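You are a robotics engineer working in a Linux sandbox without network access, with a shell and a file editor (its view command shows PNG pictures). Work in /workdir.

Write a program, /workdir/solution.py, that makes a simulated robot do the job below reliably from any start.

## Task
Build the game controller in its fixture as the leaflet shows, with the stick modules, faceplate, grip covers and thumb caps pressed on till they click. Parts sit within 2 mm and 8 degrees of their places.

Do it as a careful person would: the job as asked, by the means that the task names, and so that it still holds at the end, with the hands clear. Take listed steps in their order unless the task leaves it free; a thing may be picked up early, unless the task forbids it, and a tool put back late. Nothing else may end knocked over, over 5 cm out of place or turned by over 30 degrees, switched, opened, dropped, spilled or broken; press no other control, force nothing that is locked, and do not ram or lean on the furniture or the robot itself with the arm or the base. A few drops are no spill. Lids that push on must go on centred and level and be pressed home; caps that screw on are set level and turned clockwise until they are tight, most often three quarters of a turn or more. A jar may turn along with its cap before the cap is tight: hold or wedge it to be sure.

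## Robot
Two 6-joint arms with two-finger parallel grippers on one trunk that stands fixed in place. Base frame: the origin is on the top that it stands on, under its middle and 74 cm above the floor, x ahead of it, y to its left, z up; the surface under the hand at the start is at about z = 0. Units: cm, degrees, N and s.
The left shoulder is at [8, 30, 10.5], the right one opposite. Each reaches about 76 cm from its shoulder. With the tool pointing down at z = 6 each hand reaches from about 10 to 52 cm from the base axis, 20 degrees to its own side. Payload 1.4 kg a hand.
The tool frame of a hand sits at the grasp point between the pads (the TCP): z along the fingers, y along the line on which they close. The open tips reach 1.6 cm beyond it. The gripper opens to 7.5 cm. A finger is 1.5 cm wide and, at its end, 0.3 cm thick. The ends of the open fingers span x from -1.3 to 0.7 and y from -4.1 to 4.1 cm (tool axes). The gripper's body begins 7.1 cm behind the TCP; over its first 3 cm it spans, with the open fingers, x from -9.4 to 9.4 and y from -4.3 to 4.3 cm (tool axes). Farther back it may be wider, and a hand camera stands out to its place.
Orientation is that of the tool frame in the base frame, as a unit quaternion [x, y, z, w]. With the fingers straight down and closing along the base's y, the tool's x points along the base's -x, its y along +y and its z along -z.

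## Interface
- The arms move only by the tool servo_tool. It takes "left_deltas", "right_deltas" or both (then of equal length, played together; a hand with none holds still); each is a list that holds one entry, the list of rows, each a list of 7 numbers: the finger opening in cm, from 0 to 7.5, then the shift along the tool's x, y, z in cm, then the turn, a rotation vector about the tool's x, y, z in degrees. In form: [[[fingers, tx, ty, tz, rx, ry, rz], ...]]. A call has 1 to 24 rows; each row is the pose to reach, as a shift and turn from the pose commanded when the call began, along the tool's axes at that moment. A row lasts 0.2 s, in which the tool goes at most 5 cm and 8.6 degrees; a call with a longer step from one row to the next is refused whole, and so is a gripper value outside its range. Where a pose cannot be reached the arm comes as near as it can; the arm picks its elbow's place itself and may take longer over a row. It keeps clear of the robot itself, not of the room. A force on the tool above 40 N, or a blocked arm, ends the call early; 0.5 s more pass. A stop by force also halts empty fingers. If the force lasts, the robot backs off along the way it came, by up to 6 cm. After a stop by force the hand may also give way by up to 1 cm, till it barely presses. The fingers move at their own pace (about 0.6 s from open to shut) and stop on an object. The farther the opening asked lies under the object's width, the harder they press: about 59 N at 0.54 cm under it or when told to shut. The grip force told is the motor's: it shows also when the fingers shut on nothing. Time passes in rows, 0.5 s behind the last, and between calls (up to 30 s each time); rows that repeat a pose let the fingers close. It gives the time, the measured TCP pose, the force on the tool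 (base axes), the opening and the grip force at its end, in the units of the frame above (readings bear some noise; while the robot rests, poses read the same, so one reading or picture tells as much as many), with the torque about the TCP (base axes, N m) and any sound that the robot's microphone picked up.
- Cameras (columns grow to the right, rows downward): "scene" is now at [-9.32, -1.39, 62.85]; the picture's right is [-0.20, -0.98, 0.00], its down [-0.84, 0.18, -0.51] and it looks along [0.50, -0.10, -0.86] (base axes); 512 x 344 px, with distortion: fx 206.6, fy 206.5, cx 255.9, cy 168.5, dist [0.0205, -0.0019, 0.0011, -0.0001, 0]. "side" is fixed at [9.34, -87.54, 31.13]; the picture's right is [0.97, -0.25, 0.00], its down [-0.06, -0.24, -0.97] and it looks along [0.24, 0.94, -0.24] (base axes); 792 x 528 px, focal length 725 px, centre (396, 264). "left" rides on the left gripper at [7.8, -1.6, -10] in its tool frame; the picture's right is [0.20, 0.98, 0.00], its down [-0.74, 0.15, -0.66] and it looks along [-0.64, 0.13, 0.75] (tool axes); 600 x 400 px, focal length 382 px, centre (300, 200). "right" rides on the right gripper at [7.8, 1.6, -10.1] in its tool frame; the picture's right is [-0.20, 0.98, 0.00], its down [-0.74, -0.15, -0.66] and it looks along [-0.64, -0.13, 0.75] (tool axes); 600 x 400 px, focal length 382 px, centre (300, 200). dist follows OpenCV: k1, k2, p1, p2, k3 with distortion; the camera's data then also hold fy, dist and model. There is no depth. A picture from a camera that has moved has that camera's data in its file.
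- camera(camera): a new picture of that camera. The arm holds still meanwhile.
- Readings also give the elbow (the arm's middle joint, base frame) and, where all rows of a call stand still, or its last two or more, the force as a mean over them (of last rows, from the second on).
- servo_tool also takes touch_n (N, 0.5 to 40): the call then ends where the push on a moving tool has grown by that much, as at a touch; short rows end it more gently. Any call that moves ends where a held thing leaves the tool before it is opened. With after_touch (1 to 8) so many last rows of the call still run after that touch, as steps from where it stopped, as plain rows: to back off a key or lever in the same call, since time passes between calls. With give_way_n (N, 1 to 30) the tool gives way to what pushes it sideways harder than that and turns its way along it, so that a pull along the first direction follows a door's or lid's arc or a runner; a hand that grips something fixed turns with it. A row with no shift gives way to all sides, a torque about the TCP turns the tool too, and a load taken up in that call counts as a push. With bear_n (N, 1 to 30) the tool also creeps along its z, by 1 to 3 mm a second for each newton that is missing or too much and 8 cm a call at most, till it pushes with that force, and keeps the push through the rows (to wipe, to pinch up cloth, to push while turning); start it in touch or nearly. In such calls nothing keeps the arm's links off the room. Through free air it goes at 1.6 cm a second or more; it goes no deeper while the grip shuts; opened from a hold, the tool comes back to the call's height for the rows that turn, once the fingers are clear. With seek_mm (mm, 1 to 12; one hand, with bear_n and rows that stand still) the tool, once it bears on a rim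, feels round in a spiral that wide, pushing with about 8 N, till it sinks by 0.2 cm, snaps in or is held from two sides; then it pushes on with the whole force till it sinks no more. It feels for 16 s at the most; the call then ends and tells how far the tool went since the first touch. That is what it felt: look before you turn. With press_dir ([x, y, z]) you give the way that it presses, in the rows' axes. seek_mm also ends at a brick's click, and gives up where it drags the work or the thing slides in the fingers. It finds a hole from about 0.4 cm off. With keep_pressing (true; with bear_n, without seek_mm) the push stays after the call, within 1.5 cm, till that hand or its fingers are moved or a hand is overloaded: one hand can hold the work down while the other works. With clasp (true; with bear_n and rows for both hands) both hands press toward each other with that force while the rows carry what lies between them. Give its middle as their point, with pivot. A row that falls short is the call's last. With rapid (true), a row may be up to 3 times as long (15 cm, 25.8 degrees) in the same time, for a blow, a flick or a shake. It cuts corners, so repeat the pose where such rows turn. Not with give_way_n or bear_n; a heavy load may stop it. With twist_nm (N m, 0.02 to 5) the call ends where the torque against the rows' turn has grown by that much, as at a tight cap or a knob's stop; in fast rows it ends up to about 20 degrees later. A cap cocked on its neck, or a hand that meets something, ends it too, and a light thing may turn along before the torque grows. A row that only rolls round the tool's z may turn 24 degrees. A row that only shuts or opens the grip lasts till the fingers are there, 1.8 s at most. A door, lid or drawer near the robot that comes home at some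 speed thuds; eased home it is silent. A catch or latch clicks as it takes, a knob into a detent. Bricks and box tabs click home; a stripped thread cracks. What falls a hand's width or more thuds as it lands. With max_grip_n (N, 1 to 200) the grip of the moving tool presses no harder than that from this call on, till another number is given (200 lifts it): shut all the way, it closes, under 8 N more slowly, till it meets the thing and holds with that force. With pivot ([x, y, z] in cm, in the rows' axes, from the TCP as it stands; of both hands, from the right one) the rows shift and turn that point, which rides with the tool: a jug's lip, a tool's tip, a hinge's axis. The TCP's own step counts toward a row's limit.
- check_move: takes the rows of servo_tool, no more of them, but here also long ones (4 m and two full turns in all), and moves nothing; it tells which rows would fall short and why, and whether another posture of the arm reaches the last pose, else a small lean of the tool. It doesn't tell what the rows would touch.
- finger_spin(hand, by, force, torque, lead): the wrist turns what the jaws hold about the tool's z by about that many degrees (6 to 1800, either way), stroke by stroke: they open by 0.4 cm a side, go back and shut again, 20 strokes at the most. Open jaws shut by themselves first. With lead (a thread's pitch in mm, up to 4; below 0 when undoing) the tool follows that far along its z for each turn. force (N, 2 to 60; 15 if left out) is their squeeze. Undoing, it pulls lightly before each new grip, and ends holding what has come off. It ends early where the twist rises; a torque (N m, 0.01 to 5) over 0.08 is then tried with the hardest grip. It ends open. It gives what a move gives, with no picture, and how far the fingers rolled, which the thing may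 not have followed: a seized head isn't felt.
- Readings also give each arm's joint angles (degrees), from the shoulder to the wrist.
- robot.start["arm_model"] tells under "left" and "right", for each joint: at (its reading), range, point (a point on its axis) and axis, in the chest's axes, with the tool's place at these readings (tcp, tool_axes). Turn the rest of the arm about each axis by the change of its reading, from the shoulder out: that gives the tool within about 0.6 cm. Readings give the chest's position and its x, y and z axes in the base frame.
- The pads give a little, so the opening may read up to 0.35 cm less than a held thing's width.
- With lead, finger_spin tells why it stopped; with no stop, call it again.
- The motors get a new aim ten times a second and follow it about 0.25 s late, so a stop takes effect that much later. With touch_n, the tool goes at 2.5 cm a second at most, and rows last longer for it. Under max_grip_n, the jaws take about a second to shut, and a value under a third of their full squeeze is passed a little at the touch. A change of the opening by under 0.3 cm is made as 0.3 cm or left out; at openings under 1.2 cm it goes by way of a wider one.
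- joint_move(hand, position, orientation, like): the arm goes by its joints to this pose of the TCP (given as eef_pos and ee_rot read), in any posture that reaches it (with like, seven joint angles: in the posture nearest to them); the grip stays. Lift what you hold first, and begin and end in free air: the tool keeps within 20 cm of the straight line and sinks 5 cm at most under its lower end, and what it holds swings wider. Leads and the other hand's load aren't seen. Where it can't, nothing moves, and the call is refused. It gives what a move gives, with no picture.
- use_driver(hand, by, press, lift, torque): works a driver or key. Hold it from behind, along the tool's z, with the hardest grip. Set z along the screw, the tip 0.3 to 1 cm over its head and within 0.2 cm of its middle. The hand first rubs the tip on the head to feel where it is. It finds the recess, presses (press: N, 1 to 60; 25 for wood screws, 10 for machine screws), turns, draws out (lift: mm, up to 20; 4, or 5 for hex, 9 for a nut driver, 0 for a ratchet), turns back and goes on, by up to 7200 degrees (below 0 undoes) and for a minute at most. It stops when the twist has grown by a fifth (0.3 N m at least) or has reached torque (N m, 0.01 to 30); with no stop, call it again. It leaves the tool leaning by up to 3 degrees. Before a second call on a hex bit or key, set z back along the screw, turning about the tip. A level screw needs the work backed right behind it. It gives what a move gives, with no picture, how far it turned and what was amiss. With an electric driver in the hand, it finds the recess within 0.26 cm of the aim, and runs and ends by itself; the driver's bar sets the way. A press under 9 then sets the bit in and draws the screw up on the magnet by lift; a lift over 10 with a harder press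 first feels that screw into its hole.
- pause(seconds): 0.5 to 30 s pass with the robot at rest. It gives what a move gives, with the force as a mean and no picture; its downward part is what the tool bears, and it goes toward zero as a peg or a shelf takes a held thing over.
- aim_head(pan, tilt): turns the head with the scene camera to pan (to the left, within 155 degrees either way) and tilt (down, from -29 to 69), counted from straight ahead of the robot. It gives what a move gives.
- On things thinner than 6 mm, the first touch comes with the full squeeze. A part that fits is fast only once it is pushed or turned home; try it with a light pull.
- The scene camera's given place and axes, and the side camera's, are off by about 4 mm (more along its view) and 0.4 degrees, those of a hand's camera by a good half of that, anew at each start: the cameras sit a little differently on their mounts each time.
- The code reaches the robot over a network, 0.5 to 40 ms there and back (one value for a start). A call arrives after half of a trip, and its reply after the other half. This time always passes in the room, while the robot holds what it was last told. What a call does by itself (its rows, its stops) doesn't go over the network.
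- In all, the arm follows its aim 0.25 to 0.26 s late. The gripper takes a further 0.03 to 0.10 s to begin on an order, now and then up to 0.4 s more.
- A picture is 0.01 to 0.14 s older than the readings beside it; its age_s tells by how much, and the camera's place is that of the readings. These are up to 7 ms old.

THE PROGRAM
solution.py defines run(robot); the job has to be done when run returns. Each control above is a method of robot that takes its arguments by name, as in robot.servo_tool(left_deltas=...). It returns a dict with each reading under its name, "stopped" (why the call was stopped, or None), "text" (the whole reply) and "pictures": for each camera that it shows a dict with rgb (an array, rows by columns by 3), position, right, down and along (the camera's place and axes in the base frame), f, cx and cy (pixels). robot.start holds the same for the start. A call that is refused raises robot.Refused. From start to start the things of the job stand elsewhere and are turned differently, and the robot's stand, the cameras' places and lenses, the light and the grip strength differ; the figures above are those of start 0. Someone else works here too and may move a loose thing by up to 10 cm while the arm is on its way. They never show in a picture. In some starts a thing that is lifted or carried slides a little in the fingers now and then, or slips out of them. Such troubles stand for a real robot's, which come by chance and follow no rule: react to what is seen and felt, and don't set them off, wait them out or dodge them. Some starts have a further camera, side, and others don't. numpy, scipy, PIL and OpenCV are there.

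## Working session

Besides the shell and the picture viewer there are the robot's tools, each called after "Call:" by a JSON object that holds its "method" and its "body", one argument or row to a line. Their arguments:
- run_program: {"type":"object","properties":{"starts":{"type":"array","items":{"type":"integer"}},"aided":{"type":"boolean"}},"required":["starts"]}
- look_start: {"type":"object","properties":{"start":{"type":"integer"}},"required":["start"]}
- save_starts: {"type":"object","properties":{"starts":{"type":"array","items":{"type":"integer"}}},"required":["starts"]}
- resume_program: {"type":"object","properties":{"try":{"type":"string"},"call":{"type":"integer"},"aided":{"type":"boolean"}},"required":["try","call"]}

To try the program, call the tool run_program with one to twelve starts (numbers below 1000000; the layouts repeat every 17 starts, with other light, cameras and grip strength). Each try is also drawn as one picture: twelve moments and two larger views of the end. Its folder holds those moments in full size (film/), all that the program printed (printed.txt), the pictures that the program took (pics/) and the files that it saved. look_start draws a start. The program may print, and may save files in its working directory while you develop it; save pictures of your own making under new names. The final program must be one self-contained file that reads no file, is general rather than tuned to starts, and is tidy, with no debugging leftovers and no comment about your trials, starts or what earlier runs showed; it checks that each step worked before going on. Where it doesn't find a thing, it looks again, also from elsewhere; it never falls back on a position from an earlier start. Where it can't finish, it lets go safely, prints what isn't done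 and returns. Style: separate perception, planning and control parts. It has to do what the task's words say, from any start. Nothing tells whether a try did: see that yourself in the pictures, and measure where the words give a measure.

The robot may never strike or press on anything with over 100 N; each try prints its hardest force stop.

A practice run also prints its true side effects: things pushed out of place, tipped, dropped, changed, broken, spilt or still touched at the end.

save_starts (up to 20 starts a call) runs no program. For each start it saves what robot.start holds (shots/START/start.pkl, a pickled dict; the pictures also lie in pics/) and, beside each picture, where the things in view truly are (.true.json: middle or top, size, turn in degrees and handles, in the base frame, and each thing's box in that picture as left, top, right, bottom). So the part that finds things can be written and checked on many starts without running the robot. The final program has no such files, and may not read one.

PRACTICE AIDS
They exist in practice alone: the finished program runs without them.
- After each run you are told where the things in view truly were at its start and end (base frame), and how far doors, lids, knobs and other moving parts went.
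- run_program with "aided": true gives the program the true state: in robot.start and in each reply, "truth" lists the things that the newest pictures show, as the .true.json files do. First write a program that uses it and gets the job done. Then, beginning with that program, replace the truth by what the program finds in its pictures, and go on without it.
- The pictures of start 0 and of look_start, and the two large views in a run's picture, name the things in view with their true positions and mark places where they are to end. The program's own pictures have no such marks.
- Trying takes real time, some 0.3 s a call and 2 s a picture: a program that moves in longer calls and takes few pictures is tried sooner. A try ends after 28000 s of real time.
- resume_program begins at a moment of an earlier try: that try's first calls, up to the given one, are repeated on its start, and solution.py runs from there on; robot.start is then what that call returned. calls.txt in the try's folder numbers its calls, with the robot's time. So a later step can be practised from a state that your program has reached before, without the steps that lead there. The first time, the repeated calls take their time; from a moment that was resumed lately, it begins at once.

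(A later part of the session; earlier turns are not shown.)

View /workdir/dev/v/s.png

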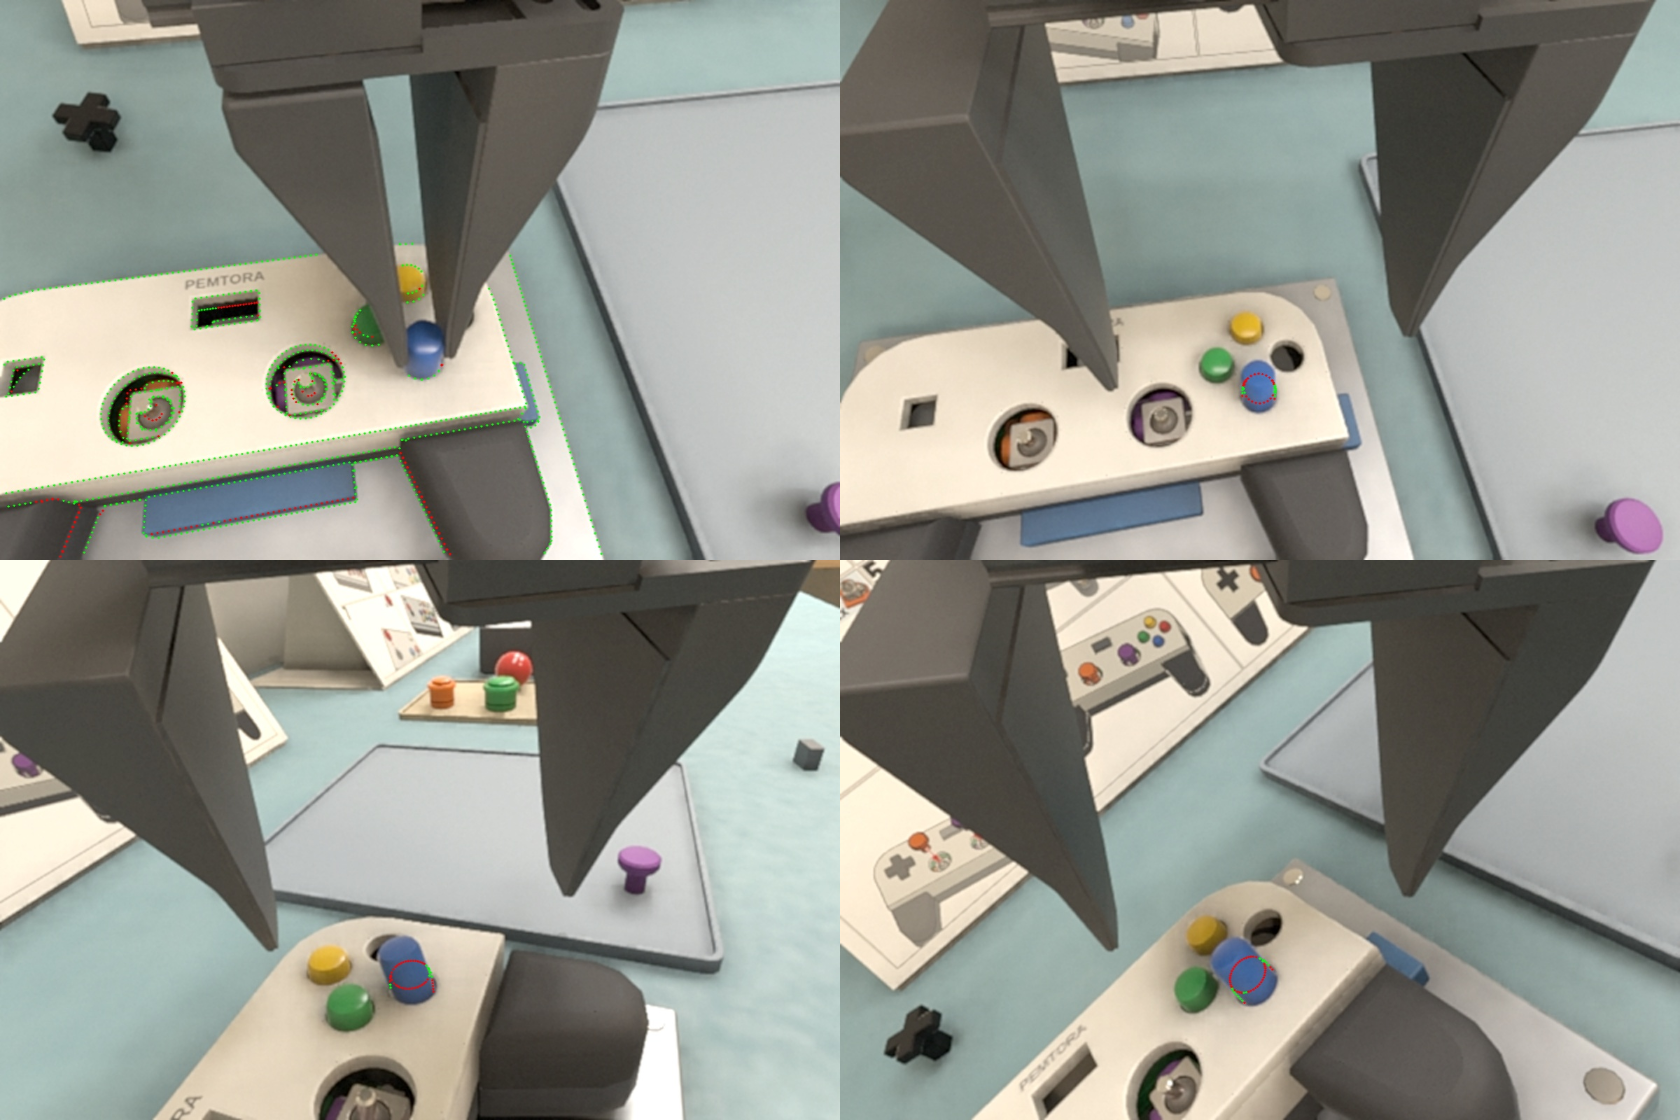

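```bash
cd /workdir; wc -l src/*; ls runs | tail; cat dev/mk2.sh; cat dev/build.py
```

```text
   257 src/10_geometry.py
   157 src/20_models.py
   146 src/25_parts.py
   271 src/30_fitting.py
   166 src/40_chain.py
   173 src/45_eyes.py
   107 src/47_world.py
   251 src/48_finding.py
   106 src/49_holding.py
   145 src/50_space.py
   189 src/55_grasps.py
   209 src/60_arm.py
   129 src/70_bench.py
   272 src/80_skills.py
   117 src/90_job.py
  2695 total
021_start20
022_start20
022_start21
023_start20
024_start35
024_start39
025_start36
025_start42
025_start52
025_start56
#!/bin/bash
(cat /workdir/src/*.py; echo "import pickle,time,sys,os"; for f in "$@"; do cat /workdir/dev/exp/$f.py; done) > /workdir/solution.py
import glob,re,sys
t='\n\n'.join(open(f).read() for f in sorted(glob.glob('/workdir/src/*.py')))
t=''.join(l for l in t.splitlines(True) if not l.rstrip().endswith('#D'))
open(sys.argv[1] if len(sys.argv)>1 else '/workdir/solution.py','w').write(t)
```

```bash
cd /workdir; cat src/80_skills.py
```

```text
# =====================================================================================
# Control, part 3: taking parts, putting them down and seating them
# =====================================================================================

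GRIP_N, CLICK_FORCES = 30.0, (12, 20, 26, 32)


class Assembler(Bench):
    """What an arm can do with a part."""

    def __init__(self, robot):
        super().__init__(robot)
        self.hold, self.tried = None, []

    def clicked(self):
        """Whether a click was heard since the present part was last taken."""
        return any(arm.clicks for arm in self.arms)

    def forget_clicks(self):
        for arm in self.arms:
            arm.clicks = 0

    def is_guided(self, thing, step):
        return step.guides(inv(self.world.fixture) @ thing.at)

    def is_home(self, thing, step):
        return self.clicked() if step.clicks else step.holds(inv(self.world.fixture) @ thing.at)

    def look_closely(self, arm, thing):
        """Up to two pictures of a thing from different sides."""
        place, turns = thing.middle, attitudes(range(0, 360, 15), range(-40, 51, 10), (-25, 0, 25))
        q, tools = viewpoints(arm, self.space(arm), place, np.array((13, 16, 20, 26, 33)) + 0.4 * thing.shape.size, turns, row=0.25)
        eyes = (tools @ arm.calibration.camera())[:, :3, 3] - place
        sides = unit(eyes)
        sights = place + np.linspace(0.06, 0.8, 30)[:, None] * eyes[:, None]
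        hidden = Space.over((self.world.heights(thing), CELL), sights) < 0
        merit = -0.05 * np.linalg.norm(eyes, axis=1) - 3 * np.maximum(0.72 - sides[:, 2], 0) - 2 * hidden
        merit += self.chance.normal(0, 0.03, len(q))
        views = []
        for _ in range(min(10, len(q))):
            apart = [np.minimum(np.linalg.norm(sides - unit(view.camera[:3, 3] - place), axis=1), 0.7) for view in views]
            best = np.argmax(merit + 2 * sum(apart) - 0.004 * np.abs(q - arm.q).max(1))
            merit[np.abs(q - q[best]).max(1) < 15] -= 10
            arm.opening = OPEN
            with suppress(Trouble):
                self.go(arm, q[best])
                views.append(arm.look())
            if len(views) == 2:
                break
        return views

    def inspect(self, thing, step, least):
        """Finds a thing's exact pose from close by. Says if it is there; if not, it is forgotten."""
        world, shape = self.world, thing.shape
        at_seat = np.linalg.norm(thing.middle - apply(world.fixture @ step.seat, shape.middle)) < 2.0
        arm = self.working if at_seat and self.working else self.planner(thing, step).handiest_arm()
        views = self.look_closely(arm, thing) or self.look_closely(self.other(arm), thing)
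        found = Search(world, views, thing, thing.middle, 1.0).examine(shape, thing.middle)
        LOG('inspect', round(found.score, 2), found.middle - thing.middle, round(tilt_of(found.at), 1))  #D
        if at_seat and views:
            sights = [sight_in_seat(view, world, thing, step) for view in views]
            score = np.mean([sight.score * self.is_guided(sight, step) for sight in sights])
            if score > max(found.score - 0.1, 0.4):
                found, least = max(sights, key=lambda sight: sight.score * self.is_guided(sight, step)), 0.4
        if found.score < least:
            world.loose.remove(thing)
            return False
        thing.at, thing.doubt = found.at, found.doubt
        return True

    def handicaps(self, arm, grasps):
        """Extra costs for grasps like those with which this step has failed."""
        costs = np.zeros(len(grasps.costs))
        for move in self.tried:
            if move.arm is arm:
                costs += 1.0 + 3.0 * (np.einsum("kij,ij->k", grasps.tools[:, :3, :3], move.grasp.tools[:3, :3]) > 2.9)
        return costs

    def planner(self, thing, step):
        return Planner(self.world, {arm: self.space(arm, thing) for arm in self.arms}, thing, step, self.handicaps)

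    def plan(self, thing, step):
        """The best move toward the seat. Where the hand comes near the robot's body, the robot is asked too."""
        planner, options = self.planner(thing, step), []
        for _ in range(25):
            move = planner.best()
            if move is None:
                break
            self.take_turn(move.arm)
            gap = planner.spaces[move.arm].gaps(move.arm.calibration.joints(move.tool)[0], move.tool)
            hindrance = 0 if gap > 4.5 else move.arm.hindrance(move.tool)
            LOG('MOVE', move.arm.side, round(move.cost, 1), thing.middle, 'pitch', round(np.arcsin(-move.tool[2, 0]) / DEG), 'w', move.grasp.widths, 'gap', round(float(gap), 1), hindrance, move.goal[:2, 3] if move.detour else '')  #D
            options.append((move.cost + 4 * hindrance, move))
            if hindrance == 0:
                break
            planner.rule_out(move)
        cost, move = min(options, key=lambda option: option[0], default=(np.inf, None))
        if np.isinf(cost):
            raise Trouble("no way was found to take the %s" % thing.shape.name)
        return move

    def pick(self, thing, move):
        """Comes down over a thing by sight, grips it and lifts it."""
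        arm, grasp, shape = move.arm, inv(thing.at) @ move.tool, thing.shape
        rise = max(apply(thing.at, shape.hull)[:, 2].max(), PART_HEIGHT) + 0.8 - lowest(move.tool, FINGERTIPS)
        arm.opening = min(move.opening + 1.0, OPEN)
        self.go(arm, arm.calibration.joints(flat(z=rise) @ move.tool)[0], hand_points(arm.opening)[::3])
        for across, least in ((0.4, 0.45), (0.1, 0.3)):
            at, support = follow_up(arm.look(), self.world, thing, across)
            LOG('follow', round(support, 2), offset_between(arm.tool(), at @ grasp))  #D
            if support < least:
                raise Trouble("the %s is not seen where it was" % shape.name)
            thing.at = at
            if across > 0.1:
                arm.set_fingers(move.opening)
                arm.trim(pose(PAD_SPOT), flat(z=rise) @ at @ grasp @ pose(PAD_SPOT), (0.15, 0.15, 0.6, 3, 3, 3))
                arm.shift_to(flat(z=0.08) @ at @ grasp, 1.0)
        arm.trim(pose(PAD_SPOT), at @ grasp @ pose(PAD_SPOT), (0.07, 0.07, 0.07, 1.5, 1.5, 1.5), tries=6)
        arm.set_fingers(shape.squeeze * move.grasp.widths if shape.squeeze < 1 else 0.0, max_grip_n=GRIP_N)
        LOG('grip', arm.width, float(move.grasp.widths), arm.reply[arm.side + '_grasp_force'])  #D
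        hold = Hold(arm, thing, move.grasp, arm.look(), self.world)
        LOG('hold', round(hold.support, 2), twist_of(hold.pose @ move.grasp.tools))  #D
        if not -0.5 < arm.width - hold.width < 0.3 or hold.support < 0.35:
            raise Trouble("the fingers missed the %s" % shape.name)
        self.hold = hold
        self.forget_clicks()
        if shape.stand:
            self.world.stands.append((shape.mesh, at))
        arm.rise(PART_HEIGHT + 0.8, 2.0)

    def carry(self, at):
        """Brings the held thing to a pose."""
        hold, arm = self.hold, self.hold.arm
        q, reached = arm.calibration.joints(at @ inv(hold.pose), 2.0)
        if not reached:
            raise Trouble("the %s can't be brought there as it is held" % hold.shape.name)
        self.go(arm, q, hold.points(), hold.thing, 3.0)

    def observe(self):
        """Looks at the fixture and at what is held. Returns the fixture's pose as the arm reckons it."""
        view, hold = self.working.look(), self.hold
        fixture = sight_fixture(view, self.world, [(hold.mesh, view.tool @ hold.pose)] if hold else [])
        if hold:
            hold.track(view, [(self.world.assembly(), fixture)])
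        return fixture

    def let_go(self):
        hold, arm = self.hold, self.hold.arm
        hold.thing.at, self.hold = arm.tool() @ hold.pose, None
        arm.set_fingers(hold.width + 0.5)
        arm.rise(3.0)

    def lower(self, points, height):
        """Dips till the lowest of these points of the tool frame is at a height, or something is met."""
        arm, stalled = self.working, False
        for _ in range(9):
            left = lowest(arm.tool(), points) - height
            if left < 0.12:
                break
            depth = np.clip(left, 0.35, 0.5)
            stalls = arm.dip(apply(arm.tool(), points.mean(0)), depth + 0.3 * stalled) < 0.5 * depth
            if stalls and (stalled or left < 0.35):
                break
            stalled = stalls

    def put_down(self, spot):
        hold, arm = self.hold, self.hold.arm
        self.carry(flat(z=PART_HEIGHT + 0.8) @ spot)
        with suppress(Trouble):
            hold.track(arm.look(), neighbours(self.world, spot[:3, 3], hold.shape.size + 6, hold.thing))
        arm.shift_to(flat(z=0.4) @ spot @ inv(hold.pose), 1.0)
        self.lower(apply(hold.pose, hold.shape.hull), lowest(spot, hold.shape.hull) - 0.6)
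        self.let_go()

    def line_up(self, seat, step):
        """Trims the held part by sight till it hangs a dip above its seat's entry. Returns the seat's pose."""
        hold, arm = self.hold, self.hold.arm
        radius = step.shape.size / 2 * DEG
        tolerance = (0.03, 0.03, 0.16, *[min(1.2, 0.06 / radius)] * 2, 30 if step.shape.round else min(1.2, 0.03 / radius))
        for _ in range(8):
            goal = self.observe() @ seat
            entry = flat(z=step.entry) @ goal
            error = twist_of(inv(entry) @ arm.tool() @ hold.pose)
            if error[2] > 1.0 or np.abs(error[3:5]).max() > 3:
                arm.shift_to(flat(z=0.4) @ entry @ inv(hold.pose), 1.0)
            elif arm.trim(hold.pose, entry, tolerance, 0.3):
                break
        return goal

    def insert(self, step, seat):
        """Lets the held part into a seat, given in the fixture's frame, and lets go. A firm part that clicks is pressed first."""
        hold, arm = self.hold, self.hold.arm
        self.carry(self.world.fixture @ flat(z=step.entry + 2.0) @ seat)
        for _ in range(3):
            goal = self.line_up(seat, step)
            self.lower(hold.pose[None, :3, 3], goal[2, 3] + (-0.2 if step.clicks else step.release))
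            off = twist_of(inv(self.observe() @ seat) @ arm.tool() @ hold.pose)
            LOG('LOWERED', off, step.entry)  #D
            across, height = np.hypot(*off[:2]), off[2] - step.entry
            if not step.clicks:
                done = across < 0.2 and height < -0.12
            elif step.shape.squeeze < 1:
                done = across < 0.15 or self.clicked()
            else:
                done = self.clicked() or across < 0.2 and height < 0.1 and arm.press(goal[:3, 3], CLICK_FORCES)
            if done:
                return self.let_go()
            arm.rise(1.5)
        raise Trouble("the %s does not go in" % hold.shape.name)

    def check(self, thing, step):
        """Says if a thing that the hand has just left is plainly seen in its seat."""
        self.working.set_fingers(OPEN)
        sight = sight_in_seat(self.working.look(), self.world, thing, step)
        if sight.score < 0.5 or not self.is_guided(sight, step):
            return False
        thing.at, thing.doubt = sight.at, sight.doubt
        return True

    def push_home(self, thing, step):
        """Pushes down on a part in its seat with shut fingers: till it clicks, or lightly if it is not to click."""
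        for point in step.pushes:
            point = apply(inv(self.world.fixture) @ thing.at, point)
            push = plan_push({arm: self.space(arm) for arm in self.arms}, apply(self.world.fixture, point))
            if push is None or self.is_home(thing, step):
                continue
            arm, tool, touch = push
            arm.opening = 3.0
            self.go(arm, arm.calibration.joints(flat(z=2.0) @ tool)[0], hand_points(arm.opening)[::3])
            goal = pose(apply(self.observe(), point), tool[:3, :3])
            arm.set_fingers(0.0, max_grip_n=GRIP_N)
            arm.shift_to(flat(z=0.5) @ goal @ pose(-touch), 1.0)
            arm.trim(pose(touch), goal, (0.06, 0.06, 0.15, 5, 5, 5), 0.35, 8)
            self.lower(touch[None], goal[2, 3] - step.entry - 0.2)
            LOG('PUSH', apply(arm.tool(), touch) - goal[:3, 3])  #D
            if not self.is_home(thing, step):
                arm.press(goal[:3, 3], CLICK_FORCES if step.clicks else (6,))
            LOG('PUSHED', self.clicked(), apply(arm.tool(), touch) - goal[:3, 3])  #D
            arm.rise(3.0)
            if not step.clicks:
                self.check(thing, step)

    def set_aside(self):
        """Puts what the hand holds on a free spot, upright if it is held about so."""
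        hold, arm = self.hold, self.hold.arm
        arm.rise(1.5)
        at = arm.tool() @ hold.pose
        lying = hold.shape.rests[0] if tilt_of(at) < 30 else pose(rotation=at[:3, :3])
        lying = flat(z=-lowest(lying, hold.shape.hull)) @ lying
        spots = free_spots(self.world, self.world.heights(hold.thing), hold.shape, [arm], 8)
        places = np.array([flat(*spot, yaw) @ lying for spot in spots for yaw in range(0, 360, 30)]).reshape(-1, 4, 4)
        costs = handling_costs(arm, self.space(arm, hold.thing), flat(z=0.3) @ places @ inv(hold.pose), hold.width + 0.5, 3.0, 0.0)
        if np.isinf(costs).all():
            raise Trouble("there is no room to put the %s down" % hold.shape.name)
        costs += 0.1 * np.linalg.norm(places[:, :3, 3] - at[:3, 3], axis=1) + self.chance.normal(0, 0.3, len(costs))
        self.put_down(places[costs.argmin()])

    def free_hand(self):
        """After a trouble: sets down whatever the working hand still holds, and clears the hand."""
        arm = self.working
        for _ in range(3):
            if self.hold and not arm.lost and not self.clicked():
                with suppress(Trouble):
                    self.set_aside()
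        if self.hold:
            self.hold.thing.at = arm.tool() @ self.hold.pose
            self.world.loose.remove(self.hold.thing)
            self.hold = None
        if arm:
            with suppress(Trouble):
                arm.set_fingers(max(arm.opening, arm.width + 0.5))
                arm.rise(3.0)
```

```bash
cd /workdir; cat src/90_job.py; cat src/70_bench.py
```

```text
# =====================================================================================
# The job
# =====================================================================================

MISHAPS = (Trouble, ValueError, IndexError, cv2.error)


class Job(Assembler):
    """Goes through the leaflet, and sets things right when a step fails."""

    def prepare(self):
        self.get_bearings()
        for arm in self.arms:
            self.calibrate(arm)
        views = self.look_over(self.world.search_area(self.arms), 24)
        self.survey = views  #D
        self.world.trays = find_trays(views)
        identify(self.world, views, self.missing())
        LOG('missing', [shape.name for shape in self.missing()])  #D

    def missing(self):
        """The shapes of the parts whose places are not known."""
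        shapes = [step.shape for step in STEPS]
        for thing in self.world.loose + self.world.seated:
            if thing.shape in shapes:
                shapes.remove(thing.shape)
        return shapes

    def search(self, shape, last, radius, afresh):
        """Looks for a shape round where it last was, or with no radius for all that is missing, everywhere."""
        area, self.world.hints = self.world.search_area(self.arms), []
        if radius:
            near = last.middle
            views = self.look_over(area[np.linalg.norm(area[:, :2] - near[:2], axis=1) < radius], radius // 2)
            identify(self.world, views, [shape], near, radius)
        else:
            views = self.look_over(area, 24)
            if afresh:
                self.world.loose.clear()
            identify(self.world, views, self.missing())
        LOG('SEARCHED', radius, [thing.middle for thing in self.world.loose if thing.shape is shape], [(thing.middle, round(thing.score, 2)) for thing in self.world.hints if thing.shape is shape])  #D

    def find(self, step, last):
        """A loose part for a step, seen from close by. The one last worked on comes before its twin."""
        world, shape = self.world, step.shape
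        if last in world.loose and self.inspect(last, step, 0.5):
            return last
        twins = list(world.loose)
        for level, radius in enumerate((13, 25, None, None) if last else (0, None, None)):
            if radius != 0:
                self.search(shape, last, radius, level == (3 if last else 2))
            least = 0.5 if radius is not None else 0.45
            hints = sorted((hint for hint in world.hints if hint.shape is shape), key=lambda hint: -hint.score)
            things = [thing for thing in world.loose if thing.shape is shape and (thing not in twins or radius is None)]
            for thing in things:
                if self.inspect(thing, step, least):
                    return thing
            for hint in islice((hint for hint in hints if not any(overlap(hint, other) for other in world.loose)), 3):
                world.loose.append(hint)
                if self.inspect(hint, step, least):
                    return hint
        return None

    def advance(self, thing, step, retake):
        """Takes a thing one move nearer to its seat. Says if it got there, and then pushes it home if need be."""
        if not self.is_guided(thing, step) or retake and not self.is_home(thing, step):
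            move = self.plan(thing, step)
            self.tried.append(move)
            self.pick(thing, move)
            if move.detour:
                self.put_down(move.goal)
                self.tried.pop()
                return False
            self.insert(step, inv(self.world.fixture) @ move.goal)
            if not (step.clicks and self.clicked() or self.check(thing, step)):
                return False
        self.push_home(thing, step)
        return True

    def do(self, step):
        """Seats a step's part, looking anew after each move that did not get it there."""
        world, self.tried, retake = self.world, [], False
        self.forget_clicks()
        thing = next((thing for thing in world.loose if thing.shape is step.shape), None)
        for _ in range(12):
            try:
                thing = self.find(step, thing)
                if thing is None:
                    break
                arrived = self.advance(thing, step, retake)
            except MISHAPS as mishap:
                LOG('MISHAP', traceback.format_exc() if not isinstance(mishap, Trouble) else '')  #D
                print("Starting again on the %s: %s" % (step.shape.name, mishap))
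                self.free_hand()
                arrived = False
            retake = arrived
            if arrived and self.is_home(thing, step):
                thing.at = world.fixture @ step.nearest_seat(inv(world.fixture) @ thing.at)
                world.loose.remove(thing)
                world.seated.append(thing)
                return
        raise Trouble("the %s %s" % (step.shape.name, "could not be seated" if thing else "was not found"))


def run(robot):
    job, left = Job(robot), list(STEPS)
    try:
        job.prepare()
        while left:
            job.do(left[0])
            left.pop(0)
        print("Done: all parts are seated.")
    except MISHAPS as mishap:
        print("Stopped, as %s. Not done: %s." % (mishap, ", ".join(step.shape.name for step in left)))
    if job.working:
        with suppress(Trouble):
            job.park()
# =====================================================================================
# Control, part 2: getting about the table and looking at it
# =====================================================================================


class Bench:
    """The two arms and the world. One arm works at a time while the other is parked."""

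    def __init__(self, robot):
        self.robot, self.chance = robot, np.random.default_rng(1)
        self.arms = [Arm(robot, side) for side in ("left", "right")]
        self.world, self.working, self.views = None, None, []

    def other(self, arm):
        return self.arms[arm is self.arms[0]]

    def space(self, arm, without=None):
        return Space(arm, self.other(arm), self.world.heights(without))

    def take_turn(self, arm):
        if self.working not in (None, arm):
            self.park()

    def travel(self, arm, q, points, without, speed):
        for way in islice(self.space(arm, without).routes(q, points), 5):
            missed = arm.would_miss(way)
            if not missed:
                self.working = arm
                return arm.follow(way, speed)
            LOG('would miss', missed)  #D
            if 24 in missed:
                break
        raise Trouble("the %s arm has no free way" % arm.side)

    def go(self, arm, q, points=hand_points(OPEN)[::3], without=None, speed=4.0):
        """Travels to these readings; the points are those of the fingers and of what they hold."""
        self.take_turn(arm)
        self.travel(arm, q, points, without, speed)

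    def park(self):
        arm = self.working
        for _ in range(3):
            arm.opening = OPEN
            try:
                self.travel(arm, arm.park, hand_points(OPEN)[::3], None, 5.0)
                self.working = None
                return
            except Trouble:
                arm.recover(True)
        raise Trouble("the %s arm can't be parked" % arm.side)

    def get_bearings(self):
        """Finds the fixture and the large things with the head camera, looking past the arms, and parks these."""
        heads = [HeadView(self.robot.start["pictures"]["scene"])]
        for arm in self.arms:
            arm.rest()
        for outward, pans in ((-25, (35, -35)), (0, (-35, 35, 0))):
            for arm in self.arms:
                arm.follow([arm.drawn_in(outward)])
            for pan in pans:
                self.robot.aim_head(pan=pan, tilt=52)
                heads.append(HeadView(self.robot.camera(camera="scene")["pictures"]["scene"]))
        score, fixture = max((spot_fixture(head) for head in (heads[0], *heads[-3:])), key=lambda found: found[0])
        if score < 0.4:
            raise Trouble("the fixture was not found")
        tone = measure_table_tone(heads, fixture)
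        for head in heads:
            head.table_tone = tone
        self.heads = heads  #D
        bases = [arm.chain.points[0] for arm in self.arms]
        self.world = World(fixture, backdrop_heights(heads, fixture, bases), bases)
        for arm in self.arms:
            space = self.space(arm)
            for outward in range(5, 45, 5):
                if not space.is_free(arm.drawn_in(outward + 5), hand_points(OPEN)):
                    break
                arm.park = arm.drawn_in(outward)
            arm.follow([arm.park])

    def calibrate(self, arm, count=10):
        """Learns an arm's errors from views of the bare fixture in postures that differ widely."""
        calibration, fixture, views = arm.calibration, self.world.fixture, []
        space, turns = self.space(arm), attitudes(range(0, 360, 15), range(-30, 46, 15), (-20, 0, 20))
        tried = []
        while len(views) < count and len(tried) < 3 * count:
            rough = len(views) < 2
            q, tools = viewpoints(arm, space, apply(fixture, (0.5, 0, 2)), (26, 32) if rough else (17, 21, 26), turns)
            steepness = -(tools @ calibration.camera())[:, 2, 2]
            if views:
                merit = 30 * steepness + np.min([np.linalg.norm((q - old) * (1, 1, 1, 1, 1, 0.35), axis=1) for old in tried], 0)
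            else:
                merit = 100 * steepness - 0.3 * np.abs(q[:, 4:] - (90, 0)).sum(1) + self.chance.normal(0, 5 * len(tried), len(q))
            merit -= 1000 * np.maximum(0.45 - steepness, 0) + 1000 * (tools[:, 2, 3] < (9 if rough else 5))
            if not len(q):
                break
            tried.append(q[merit.argmax()])
            arm.opening = (OPEN, 4.5, 1.5)[len(views) % 3]
            try:
                self.go(arm, tried[-1])
            except Trouble:
                continue
            view = arm.look()
            fit = search_fixture(view, fixture)
            if fit.support > 0.45:
                views.append(view)
                calibration.learn(view.q, view.strain, fixture @ inv(fit.at), carried_doubt(fit.at, fit.covariance))
                calibration.solve()
        if len(views) < 3:
            raise Trouble("the %s hand's camera did not find the fixture" % arm.side)
        calibration.mount = measure_mount(views)
        calibration.solve()
        for view in views:
            view.place()
        calibration.table_tone = measure_table_tone(views, fixture)
        self.views += views

    def look_over(self, points, limit):
        """Takes pictures that together show these points of the table."""
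        plan = plan_survey({arm: self.space(arm) for arm in self.arms}, self.views[0], points, limit, self.chance)
        views = []
        while plan:
            arm, q = plan.pop(np.argmin([np.abs(q - arm.q).max() + 1000 * (arm is not self.working) for arm, q in plan]))
            arm.opening = OPEN
            try:
                self.go(arm, q)
            except Trouble:
                continue
            views.append(arm.look())
        return views
```

```bash
cd /workdir; cat src/60_arm.py src/50_space.py
```

```text
# =====================================================================================
# Control, part 1: moving one soft arm whose joints stick and slip
# =====================================================================================

OPEN = 7.5


class Trouble(Exception):
    """A step did not go as planned."""


def short_rows(reply):
    """The numbers of the rows that a reply tells to be out of reach."""
    listed = re.search(r"row ([\d, ]+)\(row", reply["text"])
    return [int(number) for number in listed[1].split(",")] if listed else []


class Arm:
    """Commands are made in joint space, where friction can be allowed for joint by joint."""

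    DRAG = np.array([0.52, 1.17, 0.92, 0.67, 0.72, 0.66])
    BREAKAWAY = np.array([0.85, 1.85, 1.45, 0.9, 0.9, 0.8])
    YIELD = np.array([0.55, 0.7, 0.75, 0.52, 0.5, 0.5])
    SCATTER = 0.07
    STIFFNESS = np.array([1.4, 1.4, 1.4, 0.7, 0.2, 0.2])

    def __init__(self, robot, side):
        start = robot.start
        self.robot, self.side = robot, side
        self.chain = Chain(start["arm_model"][side], pose(start["chest position"], np.array(start["chest axes"]).T))
        self.calibration = Calibration(self.chain, inv(read_pose(start, side)) @ camera_pose(start["pictures"][side]))
        self.bias = np.array([0.0, -0.1, -0.2, 0.1, 0.0, 0.0])
        self.breakaway = np.array([self.BREAKAWAY, self.BREAKAWAY])
        self.opening, self.lost, self.clicks = OPEN, False, 0
        self.park = self.drawn_in(0)
        self.read(start)
        self.aim = self.q.copy()

    def drawn_in(self, outward):
        """Readings with the hand raised near the base, which is turned outward by an angle."""
        return np.array([outward * np.sign(self.chain.points[0, 1]) * self.chain.axes[0, 2], -5.0, 100.0, 80.0, 90.0, 0.0])

    def read(self, reply):
        self.reply = reply
        self.q = self.chain.joints_of(reply, self.side)
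        self.width = reply[self.side + "_grip_width"]
        self.force = np.array(reply[self.side + "_contact_force"], float)

    def tool(self):
        return self.calibration.tool(self.q, self.strain())

    def strain(self):
        return self.aim - self.q - self.bias

    def rest(self):
        """Makes the robot's own aim the pose that it has, so that rows can be counted from there. Says if it did."""
        target = self.chain.forward(self.q)[0]
        self.aim = self.q.copy()
        try:
            self.read(self.robot.joint_move(hand=self.side, position=target[:3, 3].tolist(),
                                            orientation=Rotation.from_matrix(target[:3, :3]).as_quat().tolist()))
        except self.robot.Refused:
            return False
        return True

    def rows(self, aims):
        """The robot's rows for joint aims. Their rotation vectors go on smoothly beyond half a turn."""
        steps = inv(self.chain.forward(self.aim)[0]) @ self.chain.forward(aims)[0]
        vectors = rotvec(steps[:, :3, :3])
        for before, vector in zip(vectors, vectors[1:]):
            vector += 360 * unit(vector) * np.round((before - vector) @ unit(vector) / 360)
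        return np.c_[np.full(len(steps), self.opening), steps[:, :3, 3], vectors].tolist()

    def send(self, aims, **options):
        """Plays joint aims, one a row, and counts the clicks that are heard."""
        aims = np.array(aims)
        for first in range(0, len(aims), 24):
            part = aims[first:first + 24]
            try:
                self.read(self.robot.servo_tool(**{self.side + "_deltas": [self.rows(part)]}, rapid=True, **options))
            except self.robot.Refused as refusal:
                raise Trouble("a move of the %s arm was refused: %s" % (self.side, refusal))
            self.aim, self.clicks = part[-1], self.clicks + self.reply["text"].count("snap")
            if self.reply["stopped"] or len(part) in short_rows(self.reply):
                reason = self.reply["stopped"] or "out of reach"
                self.lost = "left the tool" in reason
                self.recover(not self.lost)
                raise Trouble("the %s arm was stopped: %s" % (self.side, reason))

    def recover(self, blocked):
        """After a stop, when the robot's aim is no longer known: rises if need be, and takes a new aim."""
        if not blocked and self.rest():
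            return
        for _ in range(3):
            up = read_pose(self.reply, self.side)[2, :3]
            rows = [[self.opening, *(up * height), 0.0, 0.0, 0.0] for height in (1.0, 2.0, 3.0, 3.0)]
            self.read(self.robot.servo_tool(**{self.side + "_deltas": [rows]}))
            if self.rest():
                break

    def look(self):
        picture = self.robot.camera(camera=self.side)["pictures"][self.side]
        return HandView(picture, self.calibration, self.q, self.strain(), self.width)

    def aims_along(self, waypoints, speed, smooth=False):
        """Aims that go through joint waypoints, leading each joint by its friction, and end unstrained."""
        stops, aims, sense = np.vstack([self.q, waypoints]), [], np.zeros(6)
        for leg in [stops] if smooth else zip(stops, stops[1:]):
            def at(shares):
                return np.transpose([np.interp(shares, np.linspace(0, 1, len(leg)), joint) for joint in np.transpose(leg)])

            tools = self.chain.forward(at(np.linspace(0, 1, 7)))[0]
            length, turning = np.linalg.norm(np.reshape([*map(offset_between, tools, tools[1:])], (-1, 2, 3)), axis=2).sum(0)
            share = np.linspace(0, 1, int(1.3 * max(length, turning / 3.2, np.abs(leg[-1] - leg[0]).max() / 2.5) / speed) + 3)
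            path = at(share - 0.6 * np.sin(2 * np.pi * share) / (2 * np.pi))
            for before, after in zip(path, path[1:]):
                sense = np.clip(sense + (after - before) / 0.15, -1, 1)
                aims.append(after + self.bias + self.DRAG * sense)
        return np.array(aims + aims[-1:] * 2 + [stops[-1] + self.bias])

    def follow(self, waypoints, speed=4.0, smooth=False):
        self.send(self.aims_along(waypoints, speed, smooth))

    def would_miss(self, waypoints, then=()):
        """Which of 24 aims, along these waypoints and then at some more, the robot says it would not reach."""
        aims = self.aims_along(waypoints, 2.0)
        aims = np.vstack([aims[np.linspace(0, len(aims) - 2, 25 - len(then)).astype(int)[1:]], *then])
        try:
            return short_rows(self.robot.check_move(**{self.side + "_deltas": [self.rows(aims)]}))
        except self.robot.Refused:
            return []

    def hindrance(self, tool):
        """How many of eight nudges the robot would cut short at a pose, to keep the hand off its body. Infinite if it can't get there."""
        above, there = self.calibration.joints(np.array([flat(z=3.0) @ tool, tool]))[0]
        pulls = [q + self.BREAKAWAY * (0, up, out, out, 0, 0) for q in (above, there) for up, out in product((-1, 1), repeat=2)]
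        missed = self.would_miss([np.r_[above[0], self.park[1:5], above[5]], above], [above, there] + pulls)
        return np.inf if {15, 16} & set(missed) else sum(row > 16 for row in missed)

    def nudge(self, change):
        """Small joint steps, made by a short pull beyond each joint's breakaway."""
        before, sense, moving = self.q, np.sign(change), change != 0
        way = (sense > 0).astype(int), np.arange(6)
        pull = sense * self.breakaway[way] + change / self.YIELD
        self.send([before + self.bias + pull, before + self.bias + change])
        missing = np.clip((change - (self.q - before)) * sense / self.YIELD, -0.3, 0.3)
        self.breakaway[way] += np.where(moving, 0.35 * missing, 0)
        self.breakaway = np.clip(self.breakaway, 0.4 * self.BREAKAWAY, 2.2 * self.BREAKAWAY)

    def set_fingers(self, opening, **options):
        self.opening, self.lost = min(opening, OPEN), False
        self.send([self.aim], **options)

    def jacobian(self, point):
        """True shift of a point that rides with the tool, and turn, for a degree of each joint."""
        moved = self.calibration.tool(self.q + 0.1 * np.eye(6)) @ inv(self.calibration.tool(self.q))
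        return np.vstack([(carried(moved, point[None])[:, 0] - point).T, rotvec(moved[:, :3, :3]).T]) / 0.1

    def shift_to(self, tool, speed=2.0):
        """Goes straight to a tool pose nearby, or as near as the joints allow."""
        start = self.calibration.tool(self.q)
        count = 1 + int(np.linalg.norm(tool[:3, 3] - start[:3, 3]) / 2)
        tools = np.array([start @ step_of(twist_of(inv(start) @ tool) * (k + 1) / count) for k in range(count)])
        self.follow(np.clip(self.calibration.joints(tools)[0], self.chain.low + 2, self.chain.high - 2), speed, smooth=True)

    def rise(self, height, speed=1.0):
        self.shift_to(flat(z=height) @ self.calibration.tool(self.q), speed)

    def trim(self, carried_pose, goal, tolerance, above=0.0, tries=4):
        """Nudges the fewest joints till a pose in the tool frame is at its goal, or a dip above it. Says if it was."""
        for attempt in range(tries):
            at = self.tool() @ carried_pose
            jacobian = self.jacobian(at[:3, 3])
            along_dip = np.eye(6) - np.outer(jacobian[:, 1] / jacobian[2, 1] * (1, 1, 0, 1, 1, 1), np.eye(6)[2]) * (above > 0)
            error = (along_dip @ offset_between(at, goal) + (0, 0, above, 0, 0, 0)) / tolerance
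            jacobian = along_dip @ jacobian / np.array(tolerance)[:, None]
            LOG('trim', np.round(error, 1))  #D
            if error @ error < 1.5:
                return attempt == 0
            options = []
            for chosen in list(product((0, 1), repeat=6))[1:]:
                part = jacobian * chosen
                change = np.linalg.solve(part.T @ part + 0.5 * np.eye(6), part.T @ error)
                options.append((np.sum((part @ change - error) ** 2) + np.sum((part * self.SCATTER) ** 2), change))
            change = min(options, key=lambda option: option[0])[1]
            self.nudge(change / max(1.0, np.abs(change).max() / 1.5))
        return False

    def dip(self, point, depth):
        """Lowers a point by the shoulder alone, while the other joints stick. Returns how far it sank."""
        before, rate = self.q[1], -self.jacobian(point)[2, 1]
        aim = self.aim.copy()
        aim[1] = before + self.bias[1] + max(self.DRAG[1] + depth / rate, self.breakaway[1, 1] + 0.2)
        self.send([aim] * 2)
        aim[1] = self.q[1] + self.bias[1]
        self.send([aim])
        return (self.q[1] - before) * rate

    def press(self, point, forces):
        """Pushes a point straight down, harder and harder till something clicks. Says if it did."""
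        lead = -self.jacobian(point)[2] / DEG / 100 / self.STIFFNESS
        base, clicks = self.q + self.bias + (0, self.DRAG[1], 0, 0, 0, 0), self.clicks
        for last, force in zip((0, *forces), forces):
            self.send([base + lead * newtons for newtons in (*np.linspace(last, force, 4)[1:], force)])
            LOG('press', force, self.force)  #D
            if self.clicks > clicks:
                break
        self.send([self.aim + share * (self.q + self.bias - self.aim) for share in (0.4, 0.8, 1.0)])
        return self.clicks > clicks
# =====================================================================================
# Planning, part 1: the room that the arms have
# =====================================================================================

DOWN = np.diag([-1.0, 1.0, -1.0])
PART_HEIGHT = 2.0


def finger_points():
    points = []
    for z in (TIP, 1.2, 0.8, 0.3, -0.3, -1.2, -2.2, -3.3, -5.2, -7.6):
        back, front, inner, outer = (np.interp(z, FINGER_SECTIONS[:, 0], column) for column in FINGER_SECTIONS.T[1:])
        count = 2 + int((front - back) / (0.35 if z > -1 else 1.2))
        points += [(x, y, z) for x in np.linspace(back, front, count) for y in (inner, outer)]
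    return np.array(points)


FINGER_POINTS = finger_points()
BODY_POINTS = np.array([(x, y, z) for z in (-7.1, -10.0, -13.0) for x in np.linspace(-9.4, 4.6, 6) for y in (-4.3, 0, 4.3)]
                       + [(x, y, z) for x, z in ((7.8, -8.5), (9.4, -10.0), (7.8, -11.6)) for y in (-3.0, 0, 3.0)])
HAND_BALLS = np.array([(x, y, -6.6, 1.1) for x in (-7, 0) for y in (-6.8, 6.8)] + [(0, 0, 0, 2.9), (-4.5, 0, -17, 3.6)])


def hand_points(opening):
    one = FINGER_POINTS + (0, opening / 2, 0)
    return np.vstack([one, one * (1, -1, 1)])


class Space:
    """One arm's room: the table's height map, grown by margins for fingers, hand and links, and the robot's body."""

    def __init__(self, arm, other, heights):
        coarse = heights.reshape(CELLS[0] // 5, 5, CELLS[1] // 5, 5).max((1, 3))
        self.close = cv2.dilate(heights, disc(2)), CELL
        self.near = cv2.dilate(coarse, disc(2)), COARSE
        self.far = cv2.dilate(coarse, disc(9)), COARSE
        tool, joints, _ = other.chain.forward(other.park)
        spine = np.vstack([joints[0] * (1, 1, 0), joints[1:4], tool[:3, 3]])
        self.arm, self.capsules = arm, [(np.zeros(3), np.array([0, 0, TALL]), 2.0), *zip(spine, spine[1:], (5, 5, 5, 11))]

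    @staticmethod
    def over(layer, points):
        """How far the lowest of each set of points is above a layer."""
        heights, size = layer
        return (points[..., 2] - heights[cells_of(points, size)]).min(-1)

    def gaps(self, q, tools):
        """Roughly how far the arm keeps from the robot's body; far below zero if its bulk meets the things."""
        read, joints, _ = self.arm.chain.forward(q)
        links = np.concatenate([joints[..., 2:, :], (joints[..., 1:3, :] + joints[..., 2:4, :]) / 2], -2)
        balls = np.vstack([HAND_BALLS, np.r_[self.arm.calibration.mount[:3, 3] - (0.3, 0, 1), 2.1]])
        hand, (base, shoulder, elbow) = carried(read, balls[:, :3]), (joints[..., k:k + 1, :] for k in range(3))
        gaps = [distances(hand, a, b) - radius - balls[:, 3] for a, b, radius in
                [(base * (1, 1, 0), shoulder, 4.6), (shoulder, elbow, 4.7)] + self.capsules]
        gaps += [distances(links, a, b) - radius - 4.0 for a, b, radius in self.capsules]
        clear = (self.over(self.near, carried(tools, BODY_POINTS)) > 1.0) & (self.over(self.far, links) > 5.0)
        return np.where(clear, np.concatenate(gaps, -1).min(-1), -TALL)

    def is_free(self, q, points, margin=1.2):
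        """Whether the arm, with these points in its hand, has room to travel at these readings."""
        tools = self.arm.calibration.tool(q)
        points = carried(tools, points)
        room = np.minimum(self.over(self.near, points), points[..., 2].min(-1) - PART_HEIGHT)
        return (room > margin) & (self.gaps(q, tools) > 2.5 * margin - 2)

    def routes(self, goal, points):
        """Ways to a goal through free air, as joint waypoints, the plainest first."""
        arm = self.arm

        def raised(q, height):
            lifted, reached = arm.calibration.joints(flat(z=height) @ arm.calibration.tool(q))
            return [lifted] if reached else []

        def drawn_in(q):
            return [np.r_[q[0], arm.park[1:5], q[5]]]

        def ways():
            yield []
            for height in (2, 4, 8):
                yield from (raised(arm.q, height) + raised(goal, height), raised(arm.q, height), raised(goal, height))
            for out, back in product(([], raised(arm.q, 3)), ([], raised(goal, 3))):
                for between in (drawn_in(arm.q), drawn_in(goal), drawn_in(arm.q) + drawn_in(goal)):
                    yield out + between + back
            chance = np.random.default_rng(0)
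            for k in range(400):
                near = [q + chance.uniform(0, 0.8) * (drawn_in(q)[0] - q) + chance.normal(0, 10, 6) for q in (arm.q, goal)]
                yield raised(arm.q, 2)[:k % 2] + list(np.clip(near, arm.chain.low + 5, arm.chain.high - 5)) + raised(goal, 2)[:k // 2 % 2]

        for way in ways():
            stops = np.array([arm.q, *way, goal])
            path = np.vstack([np.linspace(a, b, 2 + int(np.abs(b - a).max() / 1.5)) for a, b in zip(stops, stops[1:])])
            places = arm.calibration.tool(path)[:, :3, 3]
            from_ends = np.minimum(*(np.linalg.norm(places - places[k], axis=1) for k in (0, -1)))
            free = self.is_free(path, points, np.minimum(from_ends / 4, 1.5))
            leaving = np.logical_and.accumulate(~free & (places[:, 2] - places[0, 2] >= 0.7 * from_ends))
            if (free | leaving | (from_ends < 1.0)).all():
                yield list(stops[1:])


def attitudes(yaws, pitches, rolls=(0,)):
    """Tool orientations: turned from pointing down, and leaning away from the camera by the pitch."""
    return np.array([rot((0, 0, yaw)) @ rot((0, -pitch, 0)) @ rot((roll, 0, 0)) @ DOWN
                     for yaw in yaws for pitch in pitches for roll in rolls])


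def viewpoints(arm, space, point, distances, turns, row=0.18):
    """Readings and tool poses at which the hand's camera has a point in front of the fingers."""
    sight = apply(arm.calibration.camera(), np.outer(distances, unit(np.array([0.0, -row, 1.0]))))
    tools = np.tile(np.eye(4), (len(turns), len(sight), 1, 1))
    tools[..., :3, :3] = turns[:, None]
    tools[..., :3, 3] = point - sight @ np.swapaxes(turns, 1, 2)
    q, reached = arm.calibration.joints(tools.reshape(-1, 4, 4))
    q, tools = q[reached], tools.reshape(-1, 4, 4)[reached]
    free = space.is_free(q, hand_points(7.5)[::3])
    return q[free], tools[free]


def shown_well(view, cameras, points):
    """How well, from 0 to 1, cameras like this view's show points on the table."""
    offsets = points - cameras[:, None, :3, 3]
    local = offsets @ cameras[:, :3, :3]
    x, y = np.moveaxis(np.clip(view.project(local), 0, (view.width - 1, view.height - 1)).astype(int), -1, 0)
    masked = grown(view.hidden | np.pad(np.zeros((view.height - 2, view.width - 2), bool), 1, constant_values=True), 12)
    return ~masked[y, x] * looks_from(-offsets)


def plan_survey(spaces, view, points, limit, chance):
    """Arms and readings for views that together show these points, each from two sides."""
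    turns = attitudes(range(0, 360, 30), (-50, -35, -20, -5, 10), (-25, 0, 25))
    options, quality = [], []
    for (arm, space), point in product(spaces.items(), chance.permutation(points)[:70]):
        q, tools = viewpoints(arm, space, point, (22, 28, 34), turns[chance.random(len(turns)) < 0.4], row=0.3)
        cameras = tools @ arm.calibration.camera()
        chosen = chance.permutation(np.flatnonzero((cameras[:, 2, 2] < -0.5) & (tools[:, 2, 3] > 6)))[:10]
        options += [(arm, each) for each in q[chosen]]
        quality.append(shown_well(view, cameras[chosen], points))
    quality, need, plan = np.concatenate(quality), np.full(len(points), 2.0), []
    while options and len(plan) < limit:
        gains = (need ** 2 - np.maximum(need - quality, 0) ** 2).sum(1)
        best = gains.argmax()
        if gains[best] < 0.025 * len(points):
            break
        plan.append(options[best])
        need, quality[best] = np.maximum(need - quality[best], 0), 0
    return plan
```

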